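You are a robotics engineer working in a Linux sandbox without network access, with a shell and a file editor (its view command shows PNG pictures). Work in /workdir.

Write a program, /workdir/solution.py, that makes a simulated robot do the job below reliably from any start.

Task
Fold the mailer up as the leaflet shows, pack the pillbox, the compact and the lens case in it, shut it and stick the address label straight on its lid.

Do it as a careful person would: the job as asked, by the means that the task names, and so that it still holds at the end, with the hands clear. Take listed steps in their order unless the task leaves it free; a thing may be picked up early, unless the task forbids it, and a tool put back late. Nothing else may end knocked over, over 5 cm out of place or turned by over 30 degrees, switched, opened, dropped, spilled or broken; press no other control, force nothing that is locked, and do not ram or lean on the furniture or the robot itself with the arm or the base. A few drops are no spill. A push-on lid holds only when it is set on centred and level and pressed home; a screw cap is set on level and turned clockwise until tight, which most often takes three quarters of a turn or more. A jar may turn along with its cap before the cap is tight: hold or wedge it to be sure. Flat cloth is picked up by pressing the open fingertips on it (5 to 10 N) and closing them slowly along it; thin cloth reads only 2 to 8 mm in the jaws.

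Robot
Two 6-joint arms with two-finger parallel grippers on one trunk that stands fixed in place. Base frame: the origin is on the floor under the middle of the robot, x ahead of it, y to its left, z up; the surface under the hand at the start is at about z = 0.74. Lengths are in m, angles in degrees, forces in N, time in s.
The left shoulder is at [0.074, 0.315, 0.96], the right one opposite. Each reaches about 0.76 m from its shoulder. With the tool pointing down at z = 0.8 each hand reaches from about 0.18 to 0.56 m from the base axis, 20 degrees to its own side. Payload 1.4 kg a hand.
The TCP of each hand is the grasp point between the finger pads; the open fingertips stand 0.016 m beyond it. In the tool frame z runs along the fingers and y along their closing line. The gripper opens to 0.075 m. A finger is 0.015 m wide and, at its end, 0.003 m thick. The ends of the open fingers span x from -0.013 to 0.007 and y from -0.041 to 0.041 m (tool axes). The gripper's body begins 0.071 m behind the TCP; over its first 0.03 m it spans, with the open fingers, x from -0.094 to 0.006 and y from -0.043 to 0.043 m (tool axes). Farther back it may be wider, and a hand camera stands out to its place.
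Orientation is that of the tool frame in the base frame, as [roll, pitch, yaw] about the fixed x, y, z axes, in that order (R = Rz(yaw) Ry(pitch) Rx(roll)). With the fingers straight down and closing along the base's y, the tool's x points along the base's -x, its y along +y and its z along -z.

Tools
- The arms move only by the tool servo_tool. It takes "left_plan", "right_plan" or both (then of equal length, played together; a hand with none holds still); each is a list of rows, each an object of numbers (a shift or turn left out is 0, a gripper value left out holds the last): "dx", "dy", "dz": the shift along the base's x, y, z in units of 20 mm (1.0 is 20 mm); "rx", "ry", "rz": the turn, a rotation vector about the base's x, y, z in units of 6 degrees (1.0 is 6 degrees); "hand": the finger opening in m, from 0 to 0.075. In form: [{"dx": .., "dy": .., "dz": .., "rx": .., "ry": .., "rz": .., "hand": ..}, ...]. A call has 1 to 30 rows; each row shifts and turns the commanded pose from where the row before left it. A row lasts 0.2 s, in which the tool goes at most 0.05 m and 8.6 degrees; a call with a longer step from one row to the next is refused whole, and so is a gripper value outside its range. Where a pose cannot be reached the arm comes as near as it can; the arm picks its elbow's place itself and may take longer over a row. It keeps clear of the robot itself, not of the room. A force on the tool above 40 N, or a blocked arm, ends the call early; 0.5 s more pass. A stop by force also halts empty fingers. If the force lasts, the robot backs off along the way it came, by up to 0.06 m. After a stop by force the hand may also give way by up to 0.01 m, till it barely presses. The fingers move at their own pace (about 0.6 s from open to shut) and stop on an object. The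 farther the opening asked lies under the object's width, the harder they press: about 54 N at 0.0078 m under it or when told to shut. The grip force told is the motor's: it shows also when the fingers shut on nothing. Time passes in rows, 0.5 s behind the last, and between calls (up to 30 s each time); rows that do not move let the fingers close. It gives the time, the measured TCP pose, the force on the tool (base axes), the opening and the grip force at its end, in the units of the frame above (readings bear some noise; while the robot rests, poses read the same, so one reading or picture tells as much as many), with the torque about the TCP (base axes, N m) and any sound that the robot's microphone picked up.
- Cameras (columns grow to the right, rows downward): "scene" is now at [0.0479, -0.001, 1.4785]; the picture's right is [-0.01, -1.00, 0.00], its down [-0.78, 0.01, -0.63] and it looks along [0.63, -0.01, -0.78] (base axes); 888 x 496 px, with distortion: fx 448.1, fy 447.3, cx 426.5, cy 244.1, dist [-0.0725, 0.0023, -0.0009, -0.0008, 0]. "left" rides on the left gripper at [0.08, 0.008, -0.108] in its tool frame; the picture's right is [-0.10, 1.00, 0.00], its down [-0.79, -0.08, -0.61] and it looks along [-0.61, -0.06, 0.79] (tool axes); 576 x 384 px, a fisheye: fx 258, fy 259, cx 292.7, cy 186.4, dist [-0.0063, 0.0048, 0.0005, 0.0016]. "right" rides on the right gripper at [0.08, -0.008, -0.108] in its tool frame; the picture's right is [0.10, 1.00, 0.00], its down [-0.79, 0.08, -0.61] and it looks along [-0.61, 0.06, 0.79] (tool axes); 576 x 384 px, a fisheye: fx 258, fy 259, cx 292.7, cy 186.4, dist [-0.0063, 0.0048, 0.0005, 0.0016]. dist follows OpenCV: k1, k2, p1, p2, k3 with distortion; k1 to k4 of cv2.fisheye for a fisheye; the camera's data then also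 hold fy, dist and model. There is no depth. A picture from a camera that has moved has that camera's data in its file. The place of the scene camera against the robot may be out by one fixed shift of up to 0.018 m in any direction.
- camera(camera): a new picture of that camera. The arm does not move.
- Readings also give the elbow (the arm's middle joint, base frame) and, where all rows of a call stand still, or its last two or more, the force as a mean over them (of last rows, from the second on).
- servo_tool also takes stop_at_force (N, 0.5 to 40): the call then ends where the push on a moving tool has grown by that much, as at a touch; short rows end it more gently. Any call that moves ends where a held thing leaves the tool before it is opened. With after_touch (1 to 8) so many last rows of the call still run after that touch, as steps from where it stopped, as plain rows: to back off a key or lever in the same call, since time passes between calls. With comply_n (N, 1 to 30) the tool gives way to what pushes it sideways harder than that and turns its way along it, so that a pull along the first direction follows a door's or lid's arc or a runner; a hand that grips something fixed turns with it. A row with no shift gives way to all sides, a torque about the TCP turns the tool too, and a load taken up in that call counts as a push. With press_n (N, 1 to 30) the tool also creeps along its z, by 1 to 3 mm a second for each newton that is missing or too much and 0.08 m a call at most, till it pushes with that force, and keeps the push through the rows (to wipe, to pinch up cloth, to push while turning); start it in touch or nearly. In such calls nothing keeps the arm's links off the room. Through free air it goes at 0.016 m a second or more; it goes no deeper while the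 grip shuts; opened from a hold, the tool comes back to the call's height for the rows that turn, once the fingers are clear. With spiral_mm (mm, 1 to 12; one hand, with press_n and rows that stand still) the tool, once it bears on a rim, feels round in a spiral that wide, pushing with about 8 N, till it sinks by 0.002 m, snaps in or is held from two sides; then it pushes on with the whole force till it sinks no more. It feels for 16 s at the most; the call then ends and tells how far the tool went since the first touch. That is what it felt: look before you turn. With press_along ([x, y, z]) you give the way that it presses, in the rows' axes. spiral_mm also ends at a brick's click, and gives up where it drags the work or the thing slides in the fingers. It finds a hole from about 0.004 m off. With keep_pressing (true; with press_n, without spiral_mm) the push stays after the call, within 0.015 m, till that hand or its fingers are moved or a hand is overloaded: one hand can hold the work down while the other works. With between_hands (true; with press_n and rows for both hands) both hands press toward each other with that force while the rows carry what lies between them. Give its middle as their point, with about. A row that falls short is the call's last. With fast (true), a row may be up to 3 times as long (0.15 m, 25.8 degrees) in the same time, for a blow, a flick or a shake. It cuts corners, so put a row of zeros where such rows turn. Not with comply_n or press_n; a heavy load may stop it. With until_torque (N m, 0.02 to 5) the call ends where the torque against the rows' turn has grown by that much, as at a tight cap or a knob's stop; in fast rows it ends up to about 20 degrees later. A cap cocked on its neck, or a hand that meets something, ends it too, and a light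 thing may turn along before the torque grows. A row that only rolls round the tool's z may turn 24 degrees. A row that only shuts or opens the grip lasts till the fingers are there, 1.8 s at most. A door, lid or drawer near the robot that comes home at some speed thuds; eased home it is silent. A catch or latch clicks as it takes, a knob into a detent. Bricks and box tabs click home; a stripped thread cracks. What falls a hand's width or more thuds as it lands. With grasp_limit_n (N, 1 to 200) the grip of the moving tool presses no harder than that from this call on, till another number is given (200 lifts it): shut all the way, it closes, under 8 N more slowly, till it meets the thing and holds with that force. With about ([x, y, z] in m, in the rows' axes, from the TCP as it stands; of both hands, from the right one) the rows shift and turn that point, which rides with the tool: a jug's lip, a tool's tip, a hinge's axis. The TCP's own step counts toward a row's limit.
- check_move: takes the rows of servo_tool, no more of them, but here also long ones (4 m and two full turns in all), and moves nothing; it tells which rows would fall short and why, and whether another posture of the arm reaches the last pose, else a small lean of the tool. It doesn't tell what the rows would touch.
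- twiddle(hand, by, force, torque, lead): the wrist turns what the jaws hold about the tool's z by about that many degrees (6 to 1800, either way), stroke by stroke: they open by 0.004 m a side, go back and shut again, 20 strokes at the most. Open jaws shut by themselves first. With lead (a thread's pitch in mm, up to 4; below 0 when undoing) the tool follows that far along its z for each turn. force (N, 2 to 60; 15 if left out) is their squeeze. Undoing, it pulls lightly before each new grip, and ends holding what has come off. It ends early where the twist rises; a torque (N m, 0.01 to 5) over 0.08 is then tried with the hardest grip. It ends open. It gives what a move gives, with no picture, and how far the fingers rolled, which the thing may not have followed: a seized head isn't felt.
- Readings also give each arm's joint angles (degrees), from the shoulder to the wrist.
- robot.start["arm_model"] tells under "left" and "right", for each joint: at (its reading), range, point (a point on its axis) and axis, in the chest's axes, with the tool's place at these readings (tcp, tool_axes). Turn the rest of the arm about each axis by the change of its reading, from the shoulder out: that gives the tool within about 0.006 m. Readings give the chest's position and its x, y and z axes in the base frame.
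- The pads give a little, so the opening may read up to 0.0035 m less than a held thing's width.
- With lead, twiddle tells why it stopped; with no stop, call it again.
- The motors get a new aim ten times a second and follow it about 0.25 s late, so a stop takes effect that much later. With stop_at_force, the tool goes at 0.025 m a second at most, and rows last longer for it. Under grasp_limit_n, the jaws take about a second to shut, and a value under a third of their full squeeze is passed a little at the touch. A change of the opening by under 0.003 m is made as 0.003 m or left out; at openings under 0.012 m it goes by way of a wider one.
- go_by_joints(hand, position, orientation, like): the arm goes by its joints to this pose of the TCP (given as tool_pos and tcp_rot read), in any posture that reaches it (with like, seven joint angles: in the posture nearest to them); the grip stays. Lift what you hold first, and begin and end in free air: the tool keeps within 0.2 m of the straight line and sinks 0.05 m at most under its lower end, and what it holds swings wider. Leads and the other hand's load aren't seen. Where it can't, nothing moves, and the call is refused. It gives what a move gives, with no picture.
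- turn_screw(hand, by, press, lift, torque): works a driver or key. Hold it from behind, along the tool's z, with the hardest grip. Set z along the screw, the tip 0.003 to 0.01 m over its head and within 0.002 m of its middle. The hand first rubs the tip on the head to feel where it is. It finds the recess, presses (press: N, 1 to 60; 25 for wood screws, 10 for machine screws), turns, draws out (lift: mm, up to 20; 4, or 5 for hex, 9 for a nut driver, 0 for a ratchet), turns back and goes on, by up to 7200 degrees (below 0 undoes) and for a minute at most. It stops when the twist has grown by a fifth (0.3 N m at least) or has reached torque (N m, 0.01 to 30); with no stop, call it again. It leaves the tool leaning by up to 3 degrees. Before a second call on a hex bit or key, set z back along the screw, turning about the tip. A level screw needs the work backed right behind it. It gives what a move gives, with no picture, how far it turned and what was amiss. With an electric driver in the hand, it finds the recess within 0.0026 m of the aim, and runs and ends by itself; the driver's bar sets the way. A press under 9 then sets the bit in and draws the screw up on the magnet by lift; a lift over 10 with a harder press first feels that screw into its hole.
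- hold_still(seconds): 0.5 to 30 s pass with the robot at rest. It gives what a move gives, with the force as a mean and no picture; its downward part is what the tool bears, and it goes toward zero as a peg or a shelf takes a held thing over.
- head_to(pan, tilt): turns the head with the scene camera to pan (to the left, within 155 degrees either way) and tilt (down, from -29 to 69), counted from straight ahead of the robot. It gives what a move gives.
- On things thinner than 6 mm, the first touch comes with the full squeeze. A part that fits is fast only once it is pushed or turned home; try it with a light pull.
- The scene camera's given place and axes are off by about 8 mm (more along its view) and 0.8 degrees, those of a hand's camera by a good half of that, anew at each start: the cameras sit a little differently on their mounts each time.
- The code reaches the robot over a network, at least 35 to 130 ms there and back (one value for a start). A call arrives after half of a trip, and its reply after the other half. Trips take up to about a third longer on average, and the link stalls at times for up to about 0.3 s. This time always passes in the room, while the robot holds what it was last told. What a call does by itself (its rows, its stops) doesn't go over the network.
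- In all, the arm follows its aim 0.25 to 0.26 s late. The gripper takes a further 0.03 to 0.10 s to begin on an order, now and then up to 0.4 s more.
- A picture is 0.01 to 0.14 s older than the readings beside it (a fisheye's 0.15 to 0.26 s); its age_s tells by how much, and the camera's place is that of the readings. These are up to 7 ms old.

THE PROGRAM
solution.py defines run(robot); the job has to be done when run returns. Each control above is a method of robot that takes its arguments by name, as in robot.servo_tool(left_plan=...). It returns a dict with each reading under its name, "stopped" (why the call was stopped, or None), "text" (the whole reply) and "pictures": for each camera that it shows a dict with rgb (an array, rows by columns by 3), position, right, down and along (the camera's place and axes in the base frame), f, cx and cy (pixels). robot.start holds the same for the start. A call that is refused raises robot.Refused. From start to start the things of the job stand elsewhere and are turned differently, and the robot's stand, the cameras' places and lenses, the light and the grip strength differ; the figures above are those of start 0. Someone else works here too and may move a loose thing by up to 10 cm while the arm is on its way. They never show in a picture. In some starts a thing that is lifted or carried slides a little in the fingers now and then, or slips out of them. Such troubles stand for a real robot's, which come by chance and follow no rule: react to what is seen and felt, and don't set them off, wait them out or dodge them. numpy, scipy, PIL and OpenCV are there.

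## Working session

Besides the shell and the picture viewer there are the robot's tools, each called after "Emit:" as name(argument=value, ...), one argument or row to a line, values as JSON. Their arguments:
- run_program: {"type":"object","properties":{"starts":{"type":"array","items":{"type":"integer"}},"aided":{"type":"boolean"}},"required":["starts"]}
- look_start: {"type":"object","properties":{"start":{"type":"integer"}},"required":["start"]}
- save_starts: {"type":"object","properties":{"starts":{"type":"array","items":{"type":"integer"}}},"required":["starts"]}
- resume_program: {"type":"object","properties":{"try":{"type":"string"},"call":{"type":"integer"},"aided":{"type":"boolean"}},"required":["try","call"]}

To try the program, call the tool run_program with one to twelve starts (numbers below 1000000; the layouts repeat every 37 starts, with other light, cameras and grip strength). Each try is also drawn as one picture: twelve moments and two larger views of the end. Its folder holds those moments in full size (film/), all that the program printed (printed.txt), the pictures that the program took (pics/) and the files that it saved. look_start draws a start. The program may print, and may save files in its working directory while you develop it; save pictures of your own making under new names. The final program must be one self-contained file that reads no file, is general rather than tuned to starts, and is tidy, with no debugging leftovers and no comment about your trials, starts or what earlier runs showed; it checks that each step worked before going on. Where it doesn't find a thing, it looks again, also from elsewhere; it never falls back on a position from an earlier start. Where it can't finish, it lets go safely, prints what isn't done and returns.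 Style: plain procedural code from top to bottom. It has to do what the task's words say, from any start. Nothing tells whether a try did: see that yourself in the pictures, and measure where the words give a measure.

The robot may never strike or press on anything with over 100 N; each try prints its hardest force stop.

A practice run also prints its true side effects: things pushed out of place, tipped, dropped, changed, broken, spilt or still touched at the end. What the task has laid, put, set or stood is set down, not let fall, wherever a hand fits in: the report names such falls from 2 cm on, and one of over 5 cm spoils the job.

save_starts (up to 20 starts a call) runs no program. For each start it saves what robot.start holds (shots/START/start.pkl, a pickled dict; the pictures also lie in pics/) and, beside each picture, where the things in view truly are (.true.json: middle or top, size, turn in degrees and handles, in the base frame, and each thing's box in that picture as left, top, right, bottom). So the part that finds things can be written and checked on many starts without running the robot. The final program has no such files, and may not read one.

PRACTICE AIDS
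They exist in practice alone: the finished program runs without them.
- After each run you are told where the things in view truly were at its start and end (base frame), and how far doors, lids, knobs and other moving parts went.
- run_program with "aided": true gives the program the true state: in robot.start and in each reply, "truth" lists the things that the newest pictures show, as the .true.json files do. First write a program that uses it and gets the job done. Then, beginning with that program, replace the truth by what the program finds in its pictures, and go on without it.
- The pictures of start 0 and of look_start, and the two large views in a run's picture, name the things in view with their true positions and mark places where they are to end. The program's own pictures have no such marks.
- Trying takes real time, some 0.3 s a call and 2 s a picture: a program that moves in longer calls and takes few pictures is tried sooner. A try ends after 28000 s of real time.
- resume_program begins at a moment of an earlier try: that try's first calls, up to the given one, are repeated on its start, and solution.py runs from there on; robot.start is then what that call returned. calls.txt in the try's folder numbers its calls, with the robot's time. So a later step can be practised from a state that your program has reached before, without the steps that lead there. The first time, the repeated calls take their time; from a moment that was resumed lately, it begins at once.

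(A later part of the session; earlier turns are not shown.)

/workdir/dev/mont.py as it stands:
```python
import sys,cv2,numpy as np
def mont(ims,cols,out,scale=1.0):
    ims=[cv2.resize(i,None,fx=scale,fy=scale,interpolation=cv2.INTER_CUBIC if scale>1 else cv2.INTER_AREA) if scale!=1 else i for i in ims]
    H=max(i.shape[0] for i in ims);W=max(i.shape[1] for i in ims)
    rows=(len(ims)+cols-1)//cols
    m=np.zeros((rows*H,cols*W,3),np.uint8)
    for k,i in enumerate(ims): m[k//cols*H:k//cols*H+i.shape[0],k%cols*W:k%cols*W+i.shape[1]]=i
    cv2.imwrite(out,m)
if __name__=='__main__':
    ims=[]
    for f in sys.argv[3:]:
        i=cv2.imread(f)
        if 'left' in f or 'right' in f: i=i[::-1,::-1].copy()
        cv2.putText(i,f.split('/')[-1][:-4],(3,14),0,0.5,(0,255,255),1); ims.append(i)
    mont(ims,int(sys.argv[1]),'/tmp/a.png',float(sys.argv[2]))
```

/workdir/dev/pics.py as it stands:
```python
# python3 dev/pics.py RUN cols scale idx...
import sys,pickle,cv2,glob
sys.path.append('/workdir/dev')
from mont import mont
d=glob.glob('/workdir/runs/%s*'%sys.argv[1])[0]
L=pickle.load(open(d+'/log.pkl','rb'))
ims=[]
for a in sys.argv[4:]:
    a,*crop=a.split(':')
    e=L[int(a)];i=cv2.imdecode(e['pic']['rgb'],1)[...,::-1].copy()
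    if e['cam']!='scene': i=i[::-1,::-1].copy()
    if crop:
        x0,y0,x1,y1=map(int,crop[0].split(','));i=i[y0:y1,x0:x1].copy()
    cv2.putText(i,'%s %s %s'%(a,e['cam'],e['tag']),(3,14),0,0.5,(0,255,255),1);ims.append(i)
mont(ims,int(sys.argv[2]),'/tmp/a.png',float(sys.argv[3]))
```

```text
truly, at the start (base frame, m): mailer middle [0.459, -0.034, 0.741], turned -92.0 degrees; pillbox middle [0.486, 0.388, 0.759], turned 66.0 degrees; mailer inside top [0.463, -0.034, 0.743], turned -92.0 degrees; compact middle [0.559, 0.355, 0.758], turned 66.0 degrees; lens case middle [0.632, 0.322, 0.758], turned 66.0 degrees; address label middle [0.444, -0.398, 0.815], turned -123.0 degrees; label feeder middle [0.476, -0.418, 0.777], turned -123.0 degrees; mailer right inner wall middle [0.451, -0.223, 0.741], turned to 0.0 degrees (shut 90.0, open 0.0); mailer right wall top middle [0.453, -0.188, 0.741], turned to 0.0 degrees (shut 90.0, open 0.0); mailer right front ear middle [0.368, -0.14, 0.741], turned to -0.0 degrees (shut 90.0, open 0.0); mailer right outer wall middle [0.454, -0.154, 0.741], turned to -0.0 degrees (shut 90.0, open 0.0); lost property board middle [0.564, 0.353, 0.745], turned 66.0 degrees; mailer right back ear middle [0.541, -0.147, 0.741], turned to 0.0 degrees (shut 90.0, open 0.0)
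truly, at the end (base frame, m): address label middle [0.426, -0.024, 0.804], turned -93.0 degrees; label feeder middle [0.476, -0.418, 0.777], turned -123.0 degrees; lost property board middle [0.564, 0.353, 0.745], turned 66.0 degrees; mailer right wall top middle [0.423, -0.09, 0.805], turned to 86.4 degrees (shut 90.0, open 0.0); mailer left wall top middle [0.431, 0.08, 0.805], turned to 86.4 degrees (shut 90.0, open 0.0); mailer right outer wall middle [0.423, -0.093, 0.773], turned to 89.6 degrees (shut 90.0, open 0.0); mailer right inner wall middle [0.423, -0.086, 0.774], turned to 92.9 degrees (shut 90.0, open 0.0); mailer left outer wall middle [0.431, 0.084, 0.773], turned to 89.6 degrees (shut 90.0, open 0.0); mailer left inner wall middle [0.431, 0.076, 0.774], turned to 92.9 degrees (shut 90.0, open 0.0)
truly, parts that move: mailer right inner wall turns from 90 (shut) to 0 (open) degrees: 0 at the start, 0 to 136 on the way, 92.9 at the end; mailer right wall top turns from 90 (shut) to 0 (open) degrees: 0 at the start, -0.1 to 88.5 on the way, 86.4 at the end; mailer right front ear turns from 90 (shut) to 0 (open) degrees: -0 at the start, -76 to 167.2 on the way, 89.5 at the end; mailer right outer wall turns from 90 (shut) to 0 (open) degrees: -0 at the start, -1.7 to 90.4 on the way, 89.6 at the end; mailer right back ear turns from 90 (shut) to 0 (open) degrees: 0 at the start, 0 to 161.3 on the way, 89.5 at the end; mailer left inner wall turns from 90 (shut) to 0 (open) degrees: 0 at the start, -0.2 to 137.6 on the way, 92.9 at the end; mailer left front ear turns from 90 (shut) to 0 (open) degrees: -0 at the start, -76 to 166.9 on the way, 89.5 at the end; mailer left outer wall turns from 90 (shut) to 0 (open) degrees: -0 at the start, -2.5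 to 90.5 on the way, 89.6 at the end
The mailer is packed, shut and labelled.

start 146: the program ran to its end; ended at 1390 s after 814 calls; force stops 0; side effects: none; picture: runs/098_start146/film.png
truly, at the start (base frame, m): mailer middle [0.513, 0.028, 0.741], turned -154.0 degrees; pillbox middle [0.492, 0.338, 0.759], turned -161.0 degrees; mailer inside top [0.515, 0.024, 0.743], turned -154.0 degrees; compact middle [0.466, 0.413, 0.758], turned -161.0 degrees; lens case middle [0.44, 0.489, 0.758], turned -161.0 degrees; address label middle [0.45, -0.366, 0.815], turned -76.0 degrees; label feeder middle [0.487, -0.356, 0.777], turned -76.0 degrees; lost property board middle [0.465, 0.418, 0.745], turned -161.0 degrees; mailer right lid wing middle [0.501, -0.174, 0.741], turned to 0.0 degrees (shut 90.0, open 0.0); mailer right back ear middle [0.453, -0.099, 0.741], turned to 0.0 degrees (shut 90.0, open 0.0); mailer right inner wall middle [0.343, -0.056, 0.741], turned to 0.0 degrees (shut 90.0, open 0.0); mailer right wall top middle [0.374, -0.041, 0.741], turned to 0.0 degrees (shut 90.0, open 0.0); mailer tuck flap middle [0.627, -0.203, 0.741], turned to -0.0 degrees (shut 90.0, open 0.0); mailer right outer wall middle [0.405, -0.026, 0.741], turned to -0.0 degrees (shut 90.0, open 0.0)
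truly, at the end (base frame, m): address label middle [0.429, -0.007, 0.804], turned -87.0 degrees; label feeder middle [0.487, -0.356, 0.777], turned -76.0 degrees; lost property board middle [0.465, 0.418, 0.745], turned -161.0 degrees; mailer left wall top middle [0.422, 0.094, 0.805], turned to 86.4 degrees (shut 90.0, open 0.0); mailer right wall top middle [0.43, -0.076, 0.805], turned to 86.1 degrees (shut 90.0, open 0.0); mailer left outer wall middle [0.422, 0.098, 0.773], turned to 89.6 degrees (shut 90.0, open 0.0); mailer left inner wall middle [0.422, 0.09, 0.774], turned to 92.9 degrees (shut 90.0, open 0.0); mailer right outer wall middle [0.43, -0.079, 0.773], turned to 89.6 degrees (shut 90.0, open 0.0); mailer right inner wall middle [0.43, -0.072, 0.774], turned to 93.3 degrees (shut 90.0, open 0.0)
truly, parts that move: mailer right lid wing turns from 90 (shut) to 0 (open) degrees: 0 at the start, 0 to 166.9 on the way, 94.9 at the end; mailer right back ear turns from 90 (shut) to 0 (open) degrees: 0 at the start, 0 to 161.3 on the way, 89.5 at the end; mailer right inner wall turns from 90 (shut) to 0 (open) degrees: 0 at the start, 0 to 132.3 on the way, 93.3 at the end; mailer right wall top turns from 90 (shut) to 0 (open) degrees: 0 at the start, -0.1 to 88.3 on the way, 86.1 at the end; mailer tuck flap turns from 90 (shut) to 0 (open) degrees: -0 at the start, -0.9 to 127.1 on the way, 88.1 at the end; mailer right outer wall turns from 90 (shut) to 0 (open) degrees: -0 at the start, -1.2 to 90.4 on the way, 89.6 at the end; mailer front wall turns from 90 (shut) to 0 (open) degrees: 0 at the start, -38.5 to 160.3 on the way, 89.4 at the end; mailer right front ear turns from 90 (shut) to 0 (open) degrees: -0 at the start, -75.6 to 162.2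 on the way, 89.5 at the end
The mailer is packed, shut and labelled.

start 147: the program ran to its end; ended at 1385 s after 812 calls; force stops 0; side effects: none; picture: runs/098_start147/film.png
truly, at the start (base frame, m): mailer middle [0.459, 0.001, 0.741], turned -35.0 degrees; pillbox middle [0.491, 0.332, 0.759], turned 90.0 degrees; mailer inside top [0.461, 0.004, 0.743], turned -35.0 degrees; compact middle [0.571, 0.332, 0.758], turned 90.0 degrees; lens case middle [0.651, 0.332, 0.758], turned 90.0 degrees; address label middle [0.431, -0.405, 0.815], turned -112.0 degrees; mailer front wall middle [0.409, -0.071, 0.741], turned to 0.0 degrees (shut 90.0, open 0.0); mailer left front ear middle [0.319, -0.007, 0.741], turned to -0.0 degrees (shut 90.0, open 0.0); mailer right front ear middle [0.499, -0.133, 0.741], turned to -0.0 degrees (shut 90.0, open 0.0); mailer left outer wall middle [0.361, 0.07, 0.741], turned to -0.0 degrees (shut 90.0, open 0.0); mailer left wall top middle [0.333, 0.09, 0.741], turned to 0.0 degrees (shut 90.0, open 0.0); mailer left inner wall middle [0.305, 0.11, 0.741], turned to 0.0 degrees (shut 90.0, open 0.0); mailer right outer wall middle [0.557, -0.068, 0.741], turned to -0.0 degrees (shut 90.0, open 0.0); mailer back wall middle [0.51, 0.073, 0.741], turned to -0.0 degrees (shut 90.0, open 0.0); mailer left back ear middle [0.419, 0.135, 0.741], turned to 0.0 degrees (shut 90.0, open 0.0); mailer right wall top middle [0.586, -0.089, 0.741], turned to 0.0 degrees (shut 90.0, open 0.0)
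truly, at the end (base frame, m): address label middle [0.441, -0.007, 0.805], turned -88.0 degrees; label feeder middle [0.466, -0.42, 0.777], turned -112.0 degrees; mailer right wall top middle [0.444, -0.077, 0.805], turned to 85.7 degrees (shut 90.0, open 0.0); mailer left wall top middle [0.435, 0.093, 0.805], turned to 87.3 degrees (shut 90.0, open 0.0); mailer right outer wall middle [0.444, -0.081, 0.773], turned to 89.6 degrees (shut 90.0, open 0.0); lost property board middle [0.576, 0.332, 0.745], turned 90.0 degrees; mailer right inner wall middle [0.444, -0.073, 0.774], turned to 93.6 degrees (shut 90.0, open 0.0); mailer left outer wall middle [0.435, 0.096, 0.773], turned to 89.6 degrees (shut 90.0, open 0.0); mailer left inner wall middle [0.435, 0.089, 0.774], turned to 92.1 degrees (shut 90.0, open 0.0)
truly, parts that move: mailer front wall turns from 90 (shut) to 0 (open) degrees: 0 at the start, -41.7 to 159.5 on the way, 89.4 at the end; mailer left front ear turns from 90 (shut) to 0 (open) degrees: -0 at the start, -73 to 166.3 on the way, 89.5 at the end; mailer right front ear turns from 90 (shut) to 0 (open) degrees: -0 at the start, -73 to 169 on the way, 89.5 at the end; mailer left outer wall turns from 90 (shut) to 0 (open) degrees: -0 at the start, -2.3 to 90.5 on the way, 89.6 at the end; mailer left wall top turns from 90 (shut) to 0 (open) degrees: 0 at the start, -0.7 to 88.4 on the way, 87.3 at the end; mailer left inner wall turns from 90 (shut) to 0 (open) degrees: 0 at the start, 0 to 135.7 on the way, 92.1 at the end; mailer right outer wall turns from 90 (shut) to 0 (open) degrees: -0 at the start, -2.4 to 90.4 on the way, 89.6 at the end; mailer back wall turns from 90 (shut) to 0 (open) degrees: -0 at the start, -0.1 to 137.9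 on the way, 91 at the end
The mailer is packed, shut and labelled.

start 131: the program ran to its end; ended at 1266 s after 784 calls; force stops 0; side effects: none; picture: runs/098_start131/film.png
truly, at the start (base frame, m): mailer middle [0.412, -0.087, 0.741], turned -113.0 degrees; pillbox middle [0.512, 0.292, 0.759], turned 29.0 degrees; mailer inside top [0.416, -0.089, 0.743], turned -113.0 degrees; compact middle [0.551, 0.222, 0.758], turned 29.0 degrees; lens case middle [0.59, 0.152, 0.758], turned 29.0 degrees; address label middle [0.385, -0.491, 0.815], turned -109.0 degrees; mailer right outer wall middle [0.365, -0.198, 0.741], turned to -0.0 degrees (shut 90.0, open 0.0); mailer right wall top middle [0.352, -0.23, 0.741], turned to 0.0 degrees (shut 90.0, open 0.0); mailer right front ear middle [0.289, -0.155, 0.741], turned to -0.0 degrees (shut 90.0, open 0.0); mailer right inner wall middle [0.339, -0.261, 0.741], turned to 0.0 degrees (shut 90.0, open 0.0); mailer right back ear middle [0.449, -0.222, 0.741], turned to 0.0 degrees (shut 90.0, open 0.0); mailer front wall middle [0.331, -0.053, 0.741], turned to 0.0 degrees (shut 90.0, open 0.0); mailer back wall middle [0.493, -0.121, 0.741], turned to -0.0 degrees (shut 90.0, open 0.0); mailer right lid wing middle [0.534, -0.247, 0.741], turned to 0.0 degrees (shut 90.0, open 0.0); mailer lid middle [0.573, -0.155, 0.741], turned to -0.0 degrees (shut 90.0, open 0.0); mailer left outer wall middle [0.458, 0.024, 0.741], turned to -0.0 degrees (shut 90.0, open 0.0)
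truly, at the end (base frame, m): address label middle [0.434, -0.086, 0.804], turned -92.0 degrees; label feeder middle [0.421, -0.504, 0.777], turned -109.0 degrees; mailer right wall top middle [0.435, -0.151, 0.805], turned to 86.6 degrees (shut 90.0, open 0.0); mailer right outer wall middle [0.435, -0.155, 0.773], turned to 89.6 degrees (shut 90.0, open 0.0); mailer right inner wall middle [0.435, -0.148, 0.774], turned to 92.8 degrees (shut 90.0, open 0.0); mailer right lid wing middle [0.436, -0.142, 0.779], turned to 93.0 degrees (shut 90.0, open 0.0); mailer lid middle [0.436, -0.066, 0.802], turned to 91.5 degrees (shut 90.0, open 0.0); mailer front wall middle [0.379, -0.066, 0.773], turned to 89.4 degrees (shut 90.0, open 0.0); mailer tuck flap middle [0.382, -0.066, 0.772], turned to 88.1 degrees (shut 90.0, open 0.0); lost property board middle [0.554, 0.218, 0.745], turned 29.0 degrees
truly, parts that move: mailer right outer wall turns from 90 (shut) to 0 (open) degrees: -0 at the start, -1.4 to 90.4 on the way, 89.6 at the end; mailer right wall top turns from 90 (shut) to 0 (open) degrees: 0 at the start, -0.2 to 89.3 on the way, 86.6 at the end; mailer right front ear turns from 90 (shut) to 0 (open) degrees: -0 at the start, -74 to 165.1 on the way, 89.5 at the end; mailer right inner wall turns from 90 (shut) to 0 (open) degrees: 0 at the start, -0.1 to 131.4 on the way, 92.8 at the end; mailer right back ear turns from 90 (shut) to 0 (open) degrees: 0 at the start, -0.1 to 164.9 on the way, 89.5 at the end; mailer front wall turns from 90 (shut) to 0 (open) degrees: 0 at the start, -41.8 to 159.8 on the way, 89.4 at the end; mailer back wall turns from 90 (shut) to 0 (open) degrees: -0 at the start, -0.2 to 114.5 on the way, 90.9 at the end; mailer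 right lid wing turns from 90 (shut) to 0 (open) degrees: 0 at the start, -0.1 to 167.2 on the way, 93 at the end
The mailer is packed, shut and labelled.

start 135: the program ran to its end; ended at 1282 s after 770 calls; force stops 0; side effects: none; picture: runs/098_start135/film.png
truly, at the start (base frame, m): mailer middle [0.338, -0.035, 0.741], turned -71.0 degrees; pillbox middle [0.453, 0.224, 0.759], turned 118.0 degrees; mailer inside top [0.342, -0.033, 0.743], turned -71.0 degrees; compact middle [0.524, 0.261, 0.758], turned 118.0 degrees; lens case middle [0.594, 0.299, 0.758], turned 118.0 degrees; address label middle [0.337, -0.492, 0.815], turned -73.0 degrees; mailer right front ear middle [0.293, -0.167, 0.741], turned to -0.0 degrees (shut 90.0, open 0.0); mailer front wall middle [0.255, -0.064, 0.741], turned to 0.0 degrees (shut 90.0, open 0.0); mailer right outer wall middle [0.378, -0.148, 0.741], turned to -0.0 degrees (shut 90.0, open 0.0); mailer right wall top middle [0.39, -0.181, 0.741], turned to 0.0 degrees (shut 90.0, open 0.0); mailer right inner wall middle [0.401, -0.213, 0.741], turned to 0.0 degrees (shut 90.0, open 0.0); mailer right back ear middle [0.456, -0.109, 0.741], turned to 0.0 degrees (shut 90.0, open 0.0); mailer back wall middle [0.421, -0.005, 0.741], turned to -0.0 degrees (shut 90.0, open 0.0); mailer left front ear middle [0.22, 0.04, 0.741], turned to -0.0 degrees (shut 90.0, open 0.0); mailer left outer wall middle [0.298, 0.079, 0.741], turned to -0.0 degrees (shut 90.0, open 0.0); mailer left back ear middle [0.383, 0.098, 0.741], turned to 0.0 degrees (shut 90.0, open 0.0)
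truly, at the end (base frame, m): address label middle [0.427, -0.103, 0.805], turned -91.0 degrees; label feeder middle [0.373, -0.481, 0.777], turned -73.0 degrees; mailer right wall top middle [0.425, -0.168, 0.805], turned to 86.4 degrees (shut 90.0, open 0.0); mailer right outer wall middle [0.425, -0.171, 0.773], turned to 89.6 degrees (shut 90.0, open 0.0); mailer right inner wall middle [0.425, -0.164, 0.774], turned to 93.0 degrees (shut 90.0, open 0.0); mailer right lid wing middle [0.426, -0.158, 0.78], turned to 94.8 degrees (shut 90.0, open 0.0); lost property board middle [0.528, 0.264, 0.745], turned 118.0 degrees; mailer lid middle [0.427, -0.083, 0.803], turned to 90.9 degrees (shut 90.0, open 0.0); mailer front wall middle [0.37, -0.082, 0.773], turned to 89.4 degrees (shut 90.0, open 0.0); mailer tuck flap middle [0.373, -0.082, 0.773], turned to 88.8 degrees (shut 90.0, open 0.0)
truly, parts that move: mailer right front ear turns from 90 (shut) to 0 (open) degrees: -0 at the start, -77 to 162.7 on the way, 89.5 at the end; mailer front wall turns from 90 (shut) to 0 (open) degrees: 0 at the start, -40.5 to 160.7 on the way, 89.4 at the end; mailer right outer wall turns from 90 (shut) to 0 (open) degrees: -0 at the start, -1.9 to 90.5 on the way, 89.6 at the end; mailer right wall top turns from 90 (shut) to 0 (open) degrees: 0 at the start, -0.1 to 88.7 on the way, 86.4 at the end; mailer right inner wall turns from 90 (shut) to 0 (open) degrees: 0 at the start, -0.1 to 136.2 on the way, 93 at the end; mailer right back ear turns from 90 (shut) to 0 (open) degrees: 0 at the start, -0.1 to 161.2 on the way, 89.5 at the end; mailer back wall turns from 90 (shut) to 0 (open) degrees: -0 at the start, -0.2 to 114.3 on the way, 90.9 at the end; mailer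 left front ear turns from 90 (shut) to 0 (open) degrees: -0 at the start, -77 to 165.8 on the way, 89.5 at the end
The mailer is packed, shut and labelled.
```

```bash
cd /workdir; grep -H "TROUBLE" runs/098*/log.txt | sed -E 's/runs\/098_start//; s/\/log.txt:[0-9]+\/[0-9]+ TROUBLE//' | uniq -c; for s in 140 142; do echo "--- $s"; awk '/===== shutting/{f=1} /===== sticking/{f=0} f' runs/098_start$s*/log.txt | sed -E 's/rot \[[^]]*\]//'| cut -c1-150 | head -32; done; awk '/===== packing the lens/{f=1} /===== folding the left wing/{f=0} f' runs/098_start145/log.txt | cut -c1-170
```

```text
      1 137 the front wall has slipped from the fingers
      1 137 a flap was missed
      1 138 the lens case was moved
      1 138 the lens case was missed
      1 140 the lid does not stay shut
      4 140 a place is out of the left hand's reach
      1 141 the lens case was moved
      1 141 the lens case was missed
      2 141 a wing does not stay in
      1 142 the lid does not stay shut
      4 142 a place is out of the left hand's reach
      1 145 the lens case has slipped from the fingers
--- 140
673/1139 ===== shutting the lid 08:14:10
683/1156 clamped the tuck flap 0.002 52.9
685/1157   pic 132 scene  | box 420 30 0 tilt 0
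685/1157 look 132 q 0.36 err [1.6 0.6] -1
691/1167   pic 133 scene twisted | tuck=80 box 422 30 0 tilt 4
701/1186   pic 134 left  | box 427 30 0 tilt 0
701/1186 >> 134 handed right at [ 36.2 -16.1 178.5] off [-3.6 -2.  -6.7]  Fz 2.8 g 0.0594 0.0 [1.1, 46.2, 94.9]
707/1193 >> 135 edge left at [ 0.  88.9 56.7] off [-2.   2.  -4.6]  Fz 16.4 g 0.0088 5.0 [1.1, 46.2, 94.9]
709/1195 >> 136 bend 95 right at [ 38.1 -14.5 177.5] off [-2.7 -0.4  4.2]  Fz 6.9 g 0.0563 0.0 [-0.6, 46.2, 94.9]
711/1196 >> 137 bend 112 right at [ 39.8 -16.6 148.4] off [ -4.1  -2.6 -13.5]  Fz 3.6 g 0.0504 0.1 [0.4, 46.1, 94.9]
713/1197   pic 138 left  | box 422 30 -5 tilt 0
713/1197 >> 138 swing 2 120 right at [ 38.6 -17.6 151.8] off [ 0.5 -3.6 -5.9]  Fz 4.2 g 0.0363 18.1 [0.7, 35.9, 94.9]
715/1198 >> 139 swing 14 122 right at [ 25.  -16.6 150.6] off [ 3.6 -2.5  1.7]  Fz 5.9 g 0.0363 19.2 [7.1, 28.9, 94.9]
717/1200 >> 140 swing 27 122 right at [ 18.5 -15.7 148. ] off [13.  -1.6 12.7]  Fz 10.2 g 0.0365 20.5 [11.2, 27.1, 94.9]
719/1202 >> 141 swing 40 123 right at [ 10.1 -13.9 143.9] off [16.6  0.2 25.3]  Fz 12.1 g 0.0374 24.1 [17.0, 28.1, 94.9]
721/1203 >> 142 swing 52 124 right at [  4.5 -11.3 136.5] off [20.8  2.7 32.4]  Fz 14.4 g 0.0381 27.7 [21.8, 41.4, 94.9]
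723/1205 >> 143 swing 62 124 right at [ -7.5  -9.9 125. ] off [16.   4.1 32.6]  Fz 15.3 g 0.0383 28.8 [35.0, 41.2, 94.9]
725/1207 >> 144 swing 69 122 right at [-12.5  -9.4 113.9] off [16.7  4.7 29.4]  Fz 20.3 g 0.0385 30.2 [49.2, 40.0, 94.9]
727/1209 >> 145 in 72 right at [ -9.2  -8.  122.6] off [25.5  6.1 37.5]  Fz 19.3 g 0.0394 26.3 [45.8, 23.3, 94.9]
729/1211 >> 146 in 75 right at [-71.1 -14.3  70.2] off [-31.9  -0.2 -15.2]  Fz 3.3 g 0.0425 1.8 [88.7, -50.6, 94.9]
731/1213   pic 147 left  | box 424 31 -4 tilt 0
731/1213 >> 147 in 81 right at [-75.3 -15.2  71.6] off [-28.   -1.1  -8.1]  Fz 8.5 g 0.0548 0.2 [89.3, -33.8, 94.9]
733/1214 >> 148 in 88 right at [-76.6 -16.3  71.2] off [-25.7  -2.2   0.9]  Fz 21.4 g 0.0594 0.1 [89.4, -23.4, 94.9]
738/1224   pic 149 scene  | tuck=-16 box 436 32 -3 tilt 0
738/1224 look 149 q 0.46 0.46 err [5.  1.3] -0 lid=62() tuck=99(-16)
738/1224 TROUBLE the lid does not stay shut
739/1224   pic 150 scene trouble |
752/1242 look 151 q 0.46 err [5.3 1.5] -0 lid=62() tuck=98(-16)
752/1242 REACH left [-33.9 -16.9 181.7 -68.1 -51.   47.3] [336.7 309.5 943.5]
752/1242 TROUBLE a place is out of the left hand's reach
753/1242   pic 152 scene trouble |
766/1258 look 153 q 0.46 err [5.3 1.7] 0 lid=62() tuck=98(-16)
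--- 142
660/1111 ===== shutting the lid 08:11:56
668/1126 clamped the tuck flap 0.002 50.9
670/1127   pic 130 scene  | lid=4 rw=92
670/1127 look 130 q 0.32 err [4.  0.4] -1
676/1137   pic 131 scene twisted | tuck=77 box 419 45 -1 tilt 3
684/1153   pic 132 left  | box 419 45 -1 tilt 0
684/1153 >> 132 handed right at [ 35.5 -17.  184.5] off [-4.3 -2.9 -0.7]  Fz 5.1 g 0.0591 0.9 [1.8, 79.3, 95.0]
691/1161 >> 133 edge left at [-1.2 89.6 57.3] off [-3.2  2.7 -4.1]  Fz 15.6 g 0.0099 4.7 [2.0, 78.8, 95.0]
693/1163 >> 134 bend 95 right at [ 34.9 -17.2 171.9] off [-5.9 -3.2 -1.3]  Fz 5.9 g 0.0561 0.7 [1.4, 95.6, 95.0]
695/1164 >> 135 bend 112 right at [ 36.8 -16.6 160.5] off [-7.1 -2.5 -1.4]  Fz 5.9 g 0.0505 0.7 [0.2, 111.3, 95.0]
697/1165 >> 136 swing 2 120 right at [ 30.7 -16.1 144.8] off [ -7.4  -2.1 -12.9]  Fz 3.2 g 0.0337 1.3 [6.6, 131.8, 95.0]
699/1166 >> 137 swing 14 122 right at [ 19.4 -15.7 141.4] off [-2.  -1.7 -7.5]  Fz 5.8 g 0.034 2.8 [11.2, 129.5, 95.0]
701/1168 >> 138 swing 27 122 right at [ 12.1 -15.6 135.9] off [ 6.7 -1.6  0.6]  Fz 5.8 g 0.034 3.0 [17.2, 130.8, 95.0]
703/1169 >> 139 swing 40 123 right at [  1.9 -15.6 123.9] off [ 8.5 -1.5  5.3]  Fz 5.4 g 0.034 2.2 [28.2, 134.4, 95.0]
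705/1171 >> 140 swing 52 124 right at [-10.3 -15.5 109.9] off [ 6.  -1.4  5.8]  Fz 3.3 g 0.034 2.4 [41.8, 135.0, 95.0]
707/1173 >> 141 swing 62 124 right at [-18.9 -15.2  97.5] off [ 4.6 -1.1  5. ]  Fz 2.3 g 0.034 2.9 [52.7, 134.6, 95.0]
709/1174 >> 142 swing 69 122 right at [-25.6 -14.5  86.9] off [ 3.5 -0.4  2.4]  Fz 7.1 g 0.034 3.2 [63.5, 132.9, 95.0]
711/1176 >> 143 in 72 right at [-29.8 -12.9  86.1] off [4.9 1.2 1. ]  Fz 3.9 g 0.0356 4.4 [67.2, 127.7, 95.0]
713/1178 >> 144 in 75 right at [-37.5 -12.3  80.8] off [ 1.7  1.7 -4.6]  Fz 1.5 g 0.0426 0.7 [76.6, 100.4, 95.0]
715/1180 >> 145 in 81 right at [-47.3 -15.   73.4] off [-0.  -0.9 -6.3]  Fz 2.3 g 0.0548 1.4 [84.8, 94.6, 95.0]
717/1181 >> 146 in 88 right at [-53.7 -17.2  65. ] off [-2.8 -3.1 -5.2]  Fz 12.4 g 0.0597 0.1 [91.2, 88.4, 95.0]
722/1191   pic 147 scene  | tuck=97 lid=81
722/1191 look 147 q 0.53 0.43 err [-0.5  0. ] -1 lid=83(81) tuck=95(97)
722/1191 TROUBLE the lid does not stay shut
723/1191   pic 148 scene trouble |
736/1209 look 149 q 0.52 err [-0.5  0.2] -0 lid=83(81) tuck=95(97)
736/1209 REACH left [27.3 34.2 89.5 91.2 35.6 12.8] [318.2 322.5 930.2]
736/1209 TROUBLE a place is out of the left hand's reach
737/1209   pic 150 scene trouble |
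750/1225 look 151 q 0.52 err [-0.5  0.2] -0 lid=83(81) tuck=95(97)
750/1225 REACH left [27.3 34.2 89.5 91.2 35.6 12.9] [318.3 322.5 930.2]
750/1225 TROUBLE a place is out of the left hand's reach
564/984 ===== packing the lens case 08:09:04
566/985 look 105 q 0.43 err [-0.1 -0.3] -0 lid=-3()
568/985 spot board 2.53 [565. 359. 750.] 69 err [-0.6  2.6] 3
568/985 spot lens case 2.13 [634. 327. 767.] -116 err [0.4 1.6] -2
572/993 hover lens case 1.84 [0. 4. 0.] -1.0
579/1003 gripped lens case 0.0294 32 True
581/1012 SAID stopped in row 29 (left hand): the held thing left the tool; the commanded pose is now the measured one
583/1014 TROUBLE the lens case has slipped from the fingers
584/1014   pic 109 scene trouble |
597/1030 look 110 q 0.44 err [-0.3 -0.3] -0
599/1032 look 111 q 0.44 err [-0.5 -0.3] -0 lid=-3()
600/1032 packed lens case 1.29 [-25.3  11.5] 109.25 out -4.5
```

```bash
cd /workdir; for s in 138 141; do echo "--- $s"; awk '/===== packing the lens/{f=1} /===== folding the left wing/{f=0} f' runs/098_start$s/log.txt | grep -v " pic \|look \|spot board" | cut -c1-150; done; echo; awk '/===== folding the left wing/{f=1} /===== shutting/{f=0} f' runs/098_start141/log.txt | grep "pinched\|look\|TROUBLE\|wing 148\|wing 112\|=====" | sed -E 's/rot \[[^]]*\]//'| cut -c1-150; for d in runs/09[1-8]*; do python3 - $d <<'E'
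import sys,re
t=open(sys.argv[1]+'/log.txt').read()
v=[float(m) for m in re.findall(r'>> \d+ swing .*\[[-\d.]+, ([-\d.]+), ',t)]
w=re.findall(r'pinched .*\[([-\d.]+),',t)
m=re.search(r'in 88.*\n(?:.*\n)*?.*look .* lid=(\S+)',t)
if v and m: print(sys.argv[1][5:8],sys.argv[1][14:],max(v),m.group(1),w,end=' | ')
E
done
```

```text
--- 138
512/877 ===== packing the lens case 08:06:36
516/878 spot lens case 2.03 [718. 316. 767.] -102 err [ 8.8 -8.6] -4
520/887 hover lens case 0.28 [ 13. -32.   0.] -10.0
520/887 TROUBLE the lens case was moved
538/905 spot lens case 2.04 [666. 350. 767.] -104 err [ 9.8 -6.6] -4
542/914 hover lens case 1.86 [ 5. -2.  0.] -3.5
549/923 gripped lens case 0.0619 32 False
563/942 spot lens case 1.71 [405. 185. 757.] -177 err [2.8 2.4] -3
567/950 hover lens case 3.42 [-1.  0.  0.] 1.5
574/959 gripped lens case 0.0291 26 True
586/978 empty 0.0008
591/983 spot lens case 0.66 [415. -28. 757.] 86 err [-1.2  2.4] -8
593/988 spot lens case 1.78 [423. -24. 757.] 78 err [6.8 6.4] -15
594/995 SAID the left forearm leant on something, up to 8 N
595/996 SAID the left forearm leant on something, up to 5 N
596/997 SAID the left forearm leant on something, up to 7 N
597/997 hover lens case 1.70 [-10. -10.   0.] 12.0
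598/999 SAID the left forearm leant on something, up to 7 N
599/1000 SAID the left forearm leant on something, up to 8 N
599/1000 SAID stopped in row 2 (left hand): the arm was blocked (forearm on something outside); the commanded pose is now the measured one
601/1003 SAID the left forearm leant on something, up to 10 N
602/1008 gripped lens case 0.0004 26 True
602/1008 TROUBLE the lens case was missed
619/1026 packed lens case 1.08 [ -8.3 -32.5] 87.45 out -9.5
--- 141
548/933 ===== packing the lens case 08:07:51
552/934 spot lens case 2.01 [601. 415. 767.] 16 err [-3.2  4.3] 2
556/943 hover lens case 0.40 [-38.  23.   0.] 3.5
556/943 TROUBLE the lens case was moved
574/961 spot lens case 2.02 [638. 325. 767.] 18 err [-1.2  4.3] 2
578/969 hover lens case 2.09 [0. 2. 0.] 2.0
585/980 gripped lens case 0.0223 26 True
585/980 TROUBLE the lens case was missed
603/998 spot lens case 1.99 [642. 324. 767.] 21 err [-1.2  4.3] 2
607/1006 hover lens case 1.94 [5. 3. 0.] 3.0
613/1015 gripped lens case 0.0273 32 True
625/1036 empty 0.0
629/1041 packed lens case 1.64 [ -8.5 -17.3] -112.19999999999997 out -20.5

630/1044 ===== folding the left wing in 08:10:00
642/1060 look 119 q 0.35 err [-1.4 -0.7] 1
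655/1074 >> 124 wing 112 left at [ 62.7  83.7 138.1] off [20.8 19.1  4.8]  Fz -0.1 g 0.0457 0.1 [67.6, 7.2, -2.6]
659/1077 >> 126 wing 148 left at [ 57.9  59.4 133.1] off [11.9 14.4 -0.2]  Fz 1.2 g 0.0232 0.1 [32.9, 10.0, -7.1]
663/1080 >> 128 pinched left at [ 55.   55.2 133.1] off [ 5.  14.5 -0.2]  Fz 1.1 g 0.0161 0.1 [32.9, 9.8, -6.8]
669/1093 look 129 q 0.44 err [-0.7 -0.4] 0 lw=32(33) lid=3() tuck=-0()
669/1093 TROUBLE a wing does not stay in
683/1109 look 131 q 0.43 err [-0.7 -0.4] 0 lid=3() tuck=-1()
695/1128 look 132 q 0.37 err [-0.7 -1.4] 0
710/1144 >> 137 wing 112 left at [ 65.4  85.5 133.8] off [23.5 21.   0.5]  Fz -1.1 g 0.0462 0.0 [64.7, 5.0, -0.1]
714/1147 >> 139 wing 148 left at [ 57.5  55.8 132.2] off [11.5 10.8 -1.2]  Fz 1.1 g 0.0236 0.1 [35.3, 8.8, -6.1]
718/1150 >> 141 pinched left at [ 53.6  51.8 132.4] off [ 3.5 11.  -1. ]  Fz 2.1 g 0.0153 0.0 [35.3, 8.8, -6.0]
724/1163 look 142 q 0.47 err [-1.6 -0.9] 1 lw=36(35) lid=2() tuck=2(-0)
724/1163 TROUBLE a wing does not stay in
738/1178 look 144 q 0.47 err [-1.4 -0.9] 1 lid=2() tuck=2(-0)
750/1199 look 145 q 0.34 err [-1.7 -1.2] 0
764/1214 >> 150 wing 112 left at [ 42.   62.  135.4] off [ 0.1 -2.6  2.1]  Fz 3.2 g 0.0462 0.7 [123.1, 4.1, 2.3]
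768/1216 >> 152 wing 148 left at [ 48.   45.7 133.7] off [2.  0.7 0.4]  Fz 0.0 g 0.024 0.1 [158.2, 4.1, 2.4]
772/1220 >> 154 pinched left at [ 47.5  41.4 130.8] off [-2.6  0.6 -2.5]  Fz 0.1 g 0.0162 0.9 [163.8, 4.2, 2.4]
778/1232 look 155 q 0.42 err [-1.  -1.2] 1 lw=92(93) lid=3() tuck=-0()
779/1236 ===== folding the right wing in 08:15:51
789/1250 look 156 q 0.34 err [-0.2 -1.5] 0
801/1262 >> 161 wing 112 right at [ 39.6 -58.  136.1] off [-2.3  6.5  2.8]  Fz -1.6 g 0.046 0.9 [128.0, 4.7, 2.1]
805/1265 >> 163 wing 148 right at [ 45.1 -47.7 132.5] off [-0.9 -2.7 -0.8]  Fz 1.3 g 0.0244 0.2 [157.1, 4.7, 2.5]
809/1268 >> 165 pinched right at [ 48.6 -42.3 131.3] off [-1.4 -1.5 -2.1]  Fz -0.2 g 0.0166 1.3 [167.7, 3.9, 3.7]
815/1280 look 166 q 0.40 err [-1. -1.] 0 rw=97(94) lid=3() tuck=-2()
091 119 126.2 88(92) ['170.9', '163.1'] | 091 121 128.8 88() ['162.8', '169.1'] | 091 123 98.5 57() ['161.6', '166.5'] | 091 124 133.0 89(90) ['169.2', '167.2'] | 091 126 121.3 88() ['169.7', '162.5'] | 091 127 128.0 88() ['163.9', '169.9'] | 091 129 104.2 89() ['168.3', '162.1'] | 091 132 98.9 56() ['166.7', '169.7'] | 091 136 125.7 88(92) ['162.8', '169.2'] | 093 123 124.8 90() [] | 094 132 126.6 89() [] | 095 129 128.6 88() [] | 096 123 122.7 90() [] | 097 124 135.4 89(91) [] | 098 131 131.3 89(90) ['166.8', '167.2'] | 098 135 131.6 88(90) ['165.8', '168.6'] | 098 137 131.2 88(91) ['169.1', '163.6'] | 098 138 134.3 89() ['164.5', '163.0'] | 098 139 130.3 88() ['168.9', '159.2'] | 098 140 41.4 62() ['169.8', '164.2'] | 098 141 122.8 88() ['32.9', '35.3', '163.8', '167.7'] | 098 142 135.0 83(81) ['169.5', '163.7'] | 098 144 132.4 88(90) ['169.8', '163.5'] | 098 145 129.7 89() ['163.3', '162.7'] | 098 146 127.1 88() ['166.0', '166.7'] | 098 147 131.9 89() ['165.4', '163.8'] | 
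```

```bash
cd /workdir; awk '/===== folding the left wing/{f=1} /===== shutting/{f=0} f' runs/098_start141/log.txt | grep ">>\|pic" | sed -n '1,10p;22,32p' | cut -c1-170; echo; awk '/===== folding the left wing/{f=1} /===== shutting/{f=0} f' runs/098_start146/log.txt | grep ">>" | sed -n '1,6p' | cut -c1-170; python3 dev/pics.py 098_start141 3 3 121:330,130,530,330 123:330,130,530,330 124:330,130,530,330 147:330,130,530,330 149:330,130,530,330 150:330,130,530,330
```

```text
642/1060   pic 119 scene  | lid=5
647/1068 >> 120 wing 5 left at [ 70.  127.8 131.6] off [-4.4  1.9 -2.1] rot [0.6 1.2 0.1] Fz -0.5 g 0.0437 0.0 [14.0, 5.3, 1.3]
649/1070 >> 121 wing 30 left at [ 62.1 119.6 133. ] off [ 2.4 -0.2 -0.6] rot [ 0.1 -0.1  0.1] Fz -2.3 g 0.0464 0.1 [23.5, 5.3, 1.0]
651/1072 >> 122 wing 60 left at [ 52.3 105.  133. ] off [ 3.4  1.7 -0.5] rot [-0.2 -1.2  0.1] Fz 1.9 g 0.054 0.1 [51.9, 5.7, 0.2]
653/1073 >> 123 wing 90 left at [ 67.3  87.7 139.2] off [23.5  8.1  5.8] rot [ 1.2 -5.5  1.3] Fz -0.2 g 0.054 0.1 [65.5, 5.8, 0.1]
655/1074 >> 124 wing 112 left at [ 62.7  83.7 138.1] off [20.8 19.1  4.8] rot [ 1.8 -4.3  2.1] Fz -0.1 g 0.0457 0.1 [67.6, 7.2, -2.6]
657/1076   pic 125 scene  | box 435 -7 -2 tilt 0
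657/1076 >> 125 wing 132 left at [ 62.8  76.6 129.2] off [19.4 24.2 -4.1] rot [ 3.1 -2.7  3. ] Fz 0.3 g 0.0347 0.0 [34.2, 8.4, -4.8]
659/1077 >> 126 wing 148 left at [ 57.9  59.4 133.1] off [11.9 14.4 -0.2] rot [ 1.2 -1.5  2.2] Fz 1.2 g 0.0232 0.1 [32.9, 10.0, -7.1]
661/1078   pic 127 scene  | box 435 -9 -2 tilt 0
712/1146 >> 138 wing 132 left at [ 64.2  73.5 128.3] off [20.9 21.  -5. ] rot [ 2.9 -3.3  2.8] Fz 0.9 g 0.0349 0.0 [36.8, 6.6, -3.0]
714/1147   pic 139 scene  | box 427 -17 0 tilt 0
714/1147 >> 139 wing 148 left at [ 57.5  55.8 132.2] off [11.5 10.8 -1.2] rot [ 1.  -1.5  2.1] Fz 1.1 g 0.0236 0.1 [35.3, 8.8, -6.1]
716/1148 >> 140 wing 161 left at [ 53.7  52.3 132.3] off [ 3.6 11.5 -1. ] rot [0.6 0.8 1.9] Fz 1.0 g 0.0153 0.0 [35.3, 8.8, -6.1]
718/1150 >> 141 pinched left at [ 53.6  51.8 132.4] off [ 3.5 11.  -1. ] rot [0.6 1.4 1.7] Fz 2.1 g 0.0153 0.0 [35.3, 8.8, -6.0]
724/1163   pic 142 scene  | tuck=-0 box 422 -17 0 tilt 0
725/1163   pic 143 scene trouble |
750/1199   pic 145 scene  | tuck=2 lid=4
756/1208 >> 146 wing 5 left at [ 66.7 126.3 135.7] off [-7.7  0.4  1.9] rot [-0.2  2.1 -0.3] Fz 0.3 g 0.043 0.0 [35.3, 4.1, 2.3]
758/1210 >> 147 wing 30 left at [ 52.8 116.9 132.6] off [-6.9 -2.9 -1. ] rot [-0.2  1.6 -0.4] Fz -0.2 g 0.046 0.1 [42.7, 4.1, 2.3]
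760/1212 >> 148 wing 60 left at [ 52.2 101.9 134.3] off [ 3.4 -1.4  0.8] rot [-0.5 -0.8 -0.5] Fz 2.9 g 0.054 0.0 [60.2, 4.1, 2.3]

624/1111 >> 116 wing 5 left at [ 70.5 128.1 134.2] off [-3.9  2.2  0.4] rot [0.1 0.6 0. ] Fz 0.1 g 0.043 0.1 [11.0, 6.2, -0.7]
626/1112 >> 117 wing 30 left at [ 59.9 119.7 134. ] off [ 0.1 -0.1  0.4] rot [ 0.3 -0.1  0.4] Fz 1.0 g 0.0457 0.0 [23.4, 6.2, -0.8]
628/1114 >> 118 wing 60 left at [ 50.5 101.7 132.9] off [ 1.7 -1.6 -0.6] rot [-0.1 -0.9 -0.1] Fz 3.5 g 0.0537 0.0 [58.8, 6.2, -0.9]
630/1116 >> 119 wing 90 left at [ 44.2  79.4 134.5] off [ 0.4 -0.2  1.2] rot [-0.5 -0.1 -0.1] Fz 0.2 g 0.054 0.5 [95.4, 6.1, -0.9]
632/1118 >> 120 wing 112 left at [ 42.   63.5 135.6] off [ 0.1 -1.   2.3] rot [-0.6 -0.4 -0.7] Fz 2.0 g 0.0462 0.3 [121.5, 6.1, -0.9]
634/1119 >> 121 wing 132 left at [ 46.7  56.6 135.7] off [3.3 4.1 2.4] rot [ 0.3 -0.5  0.6] Fz 0.4 g 0.0355 0.8 [142.7, 6.0, -0.7]
```

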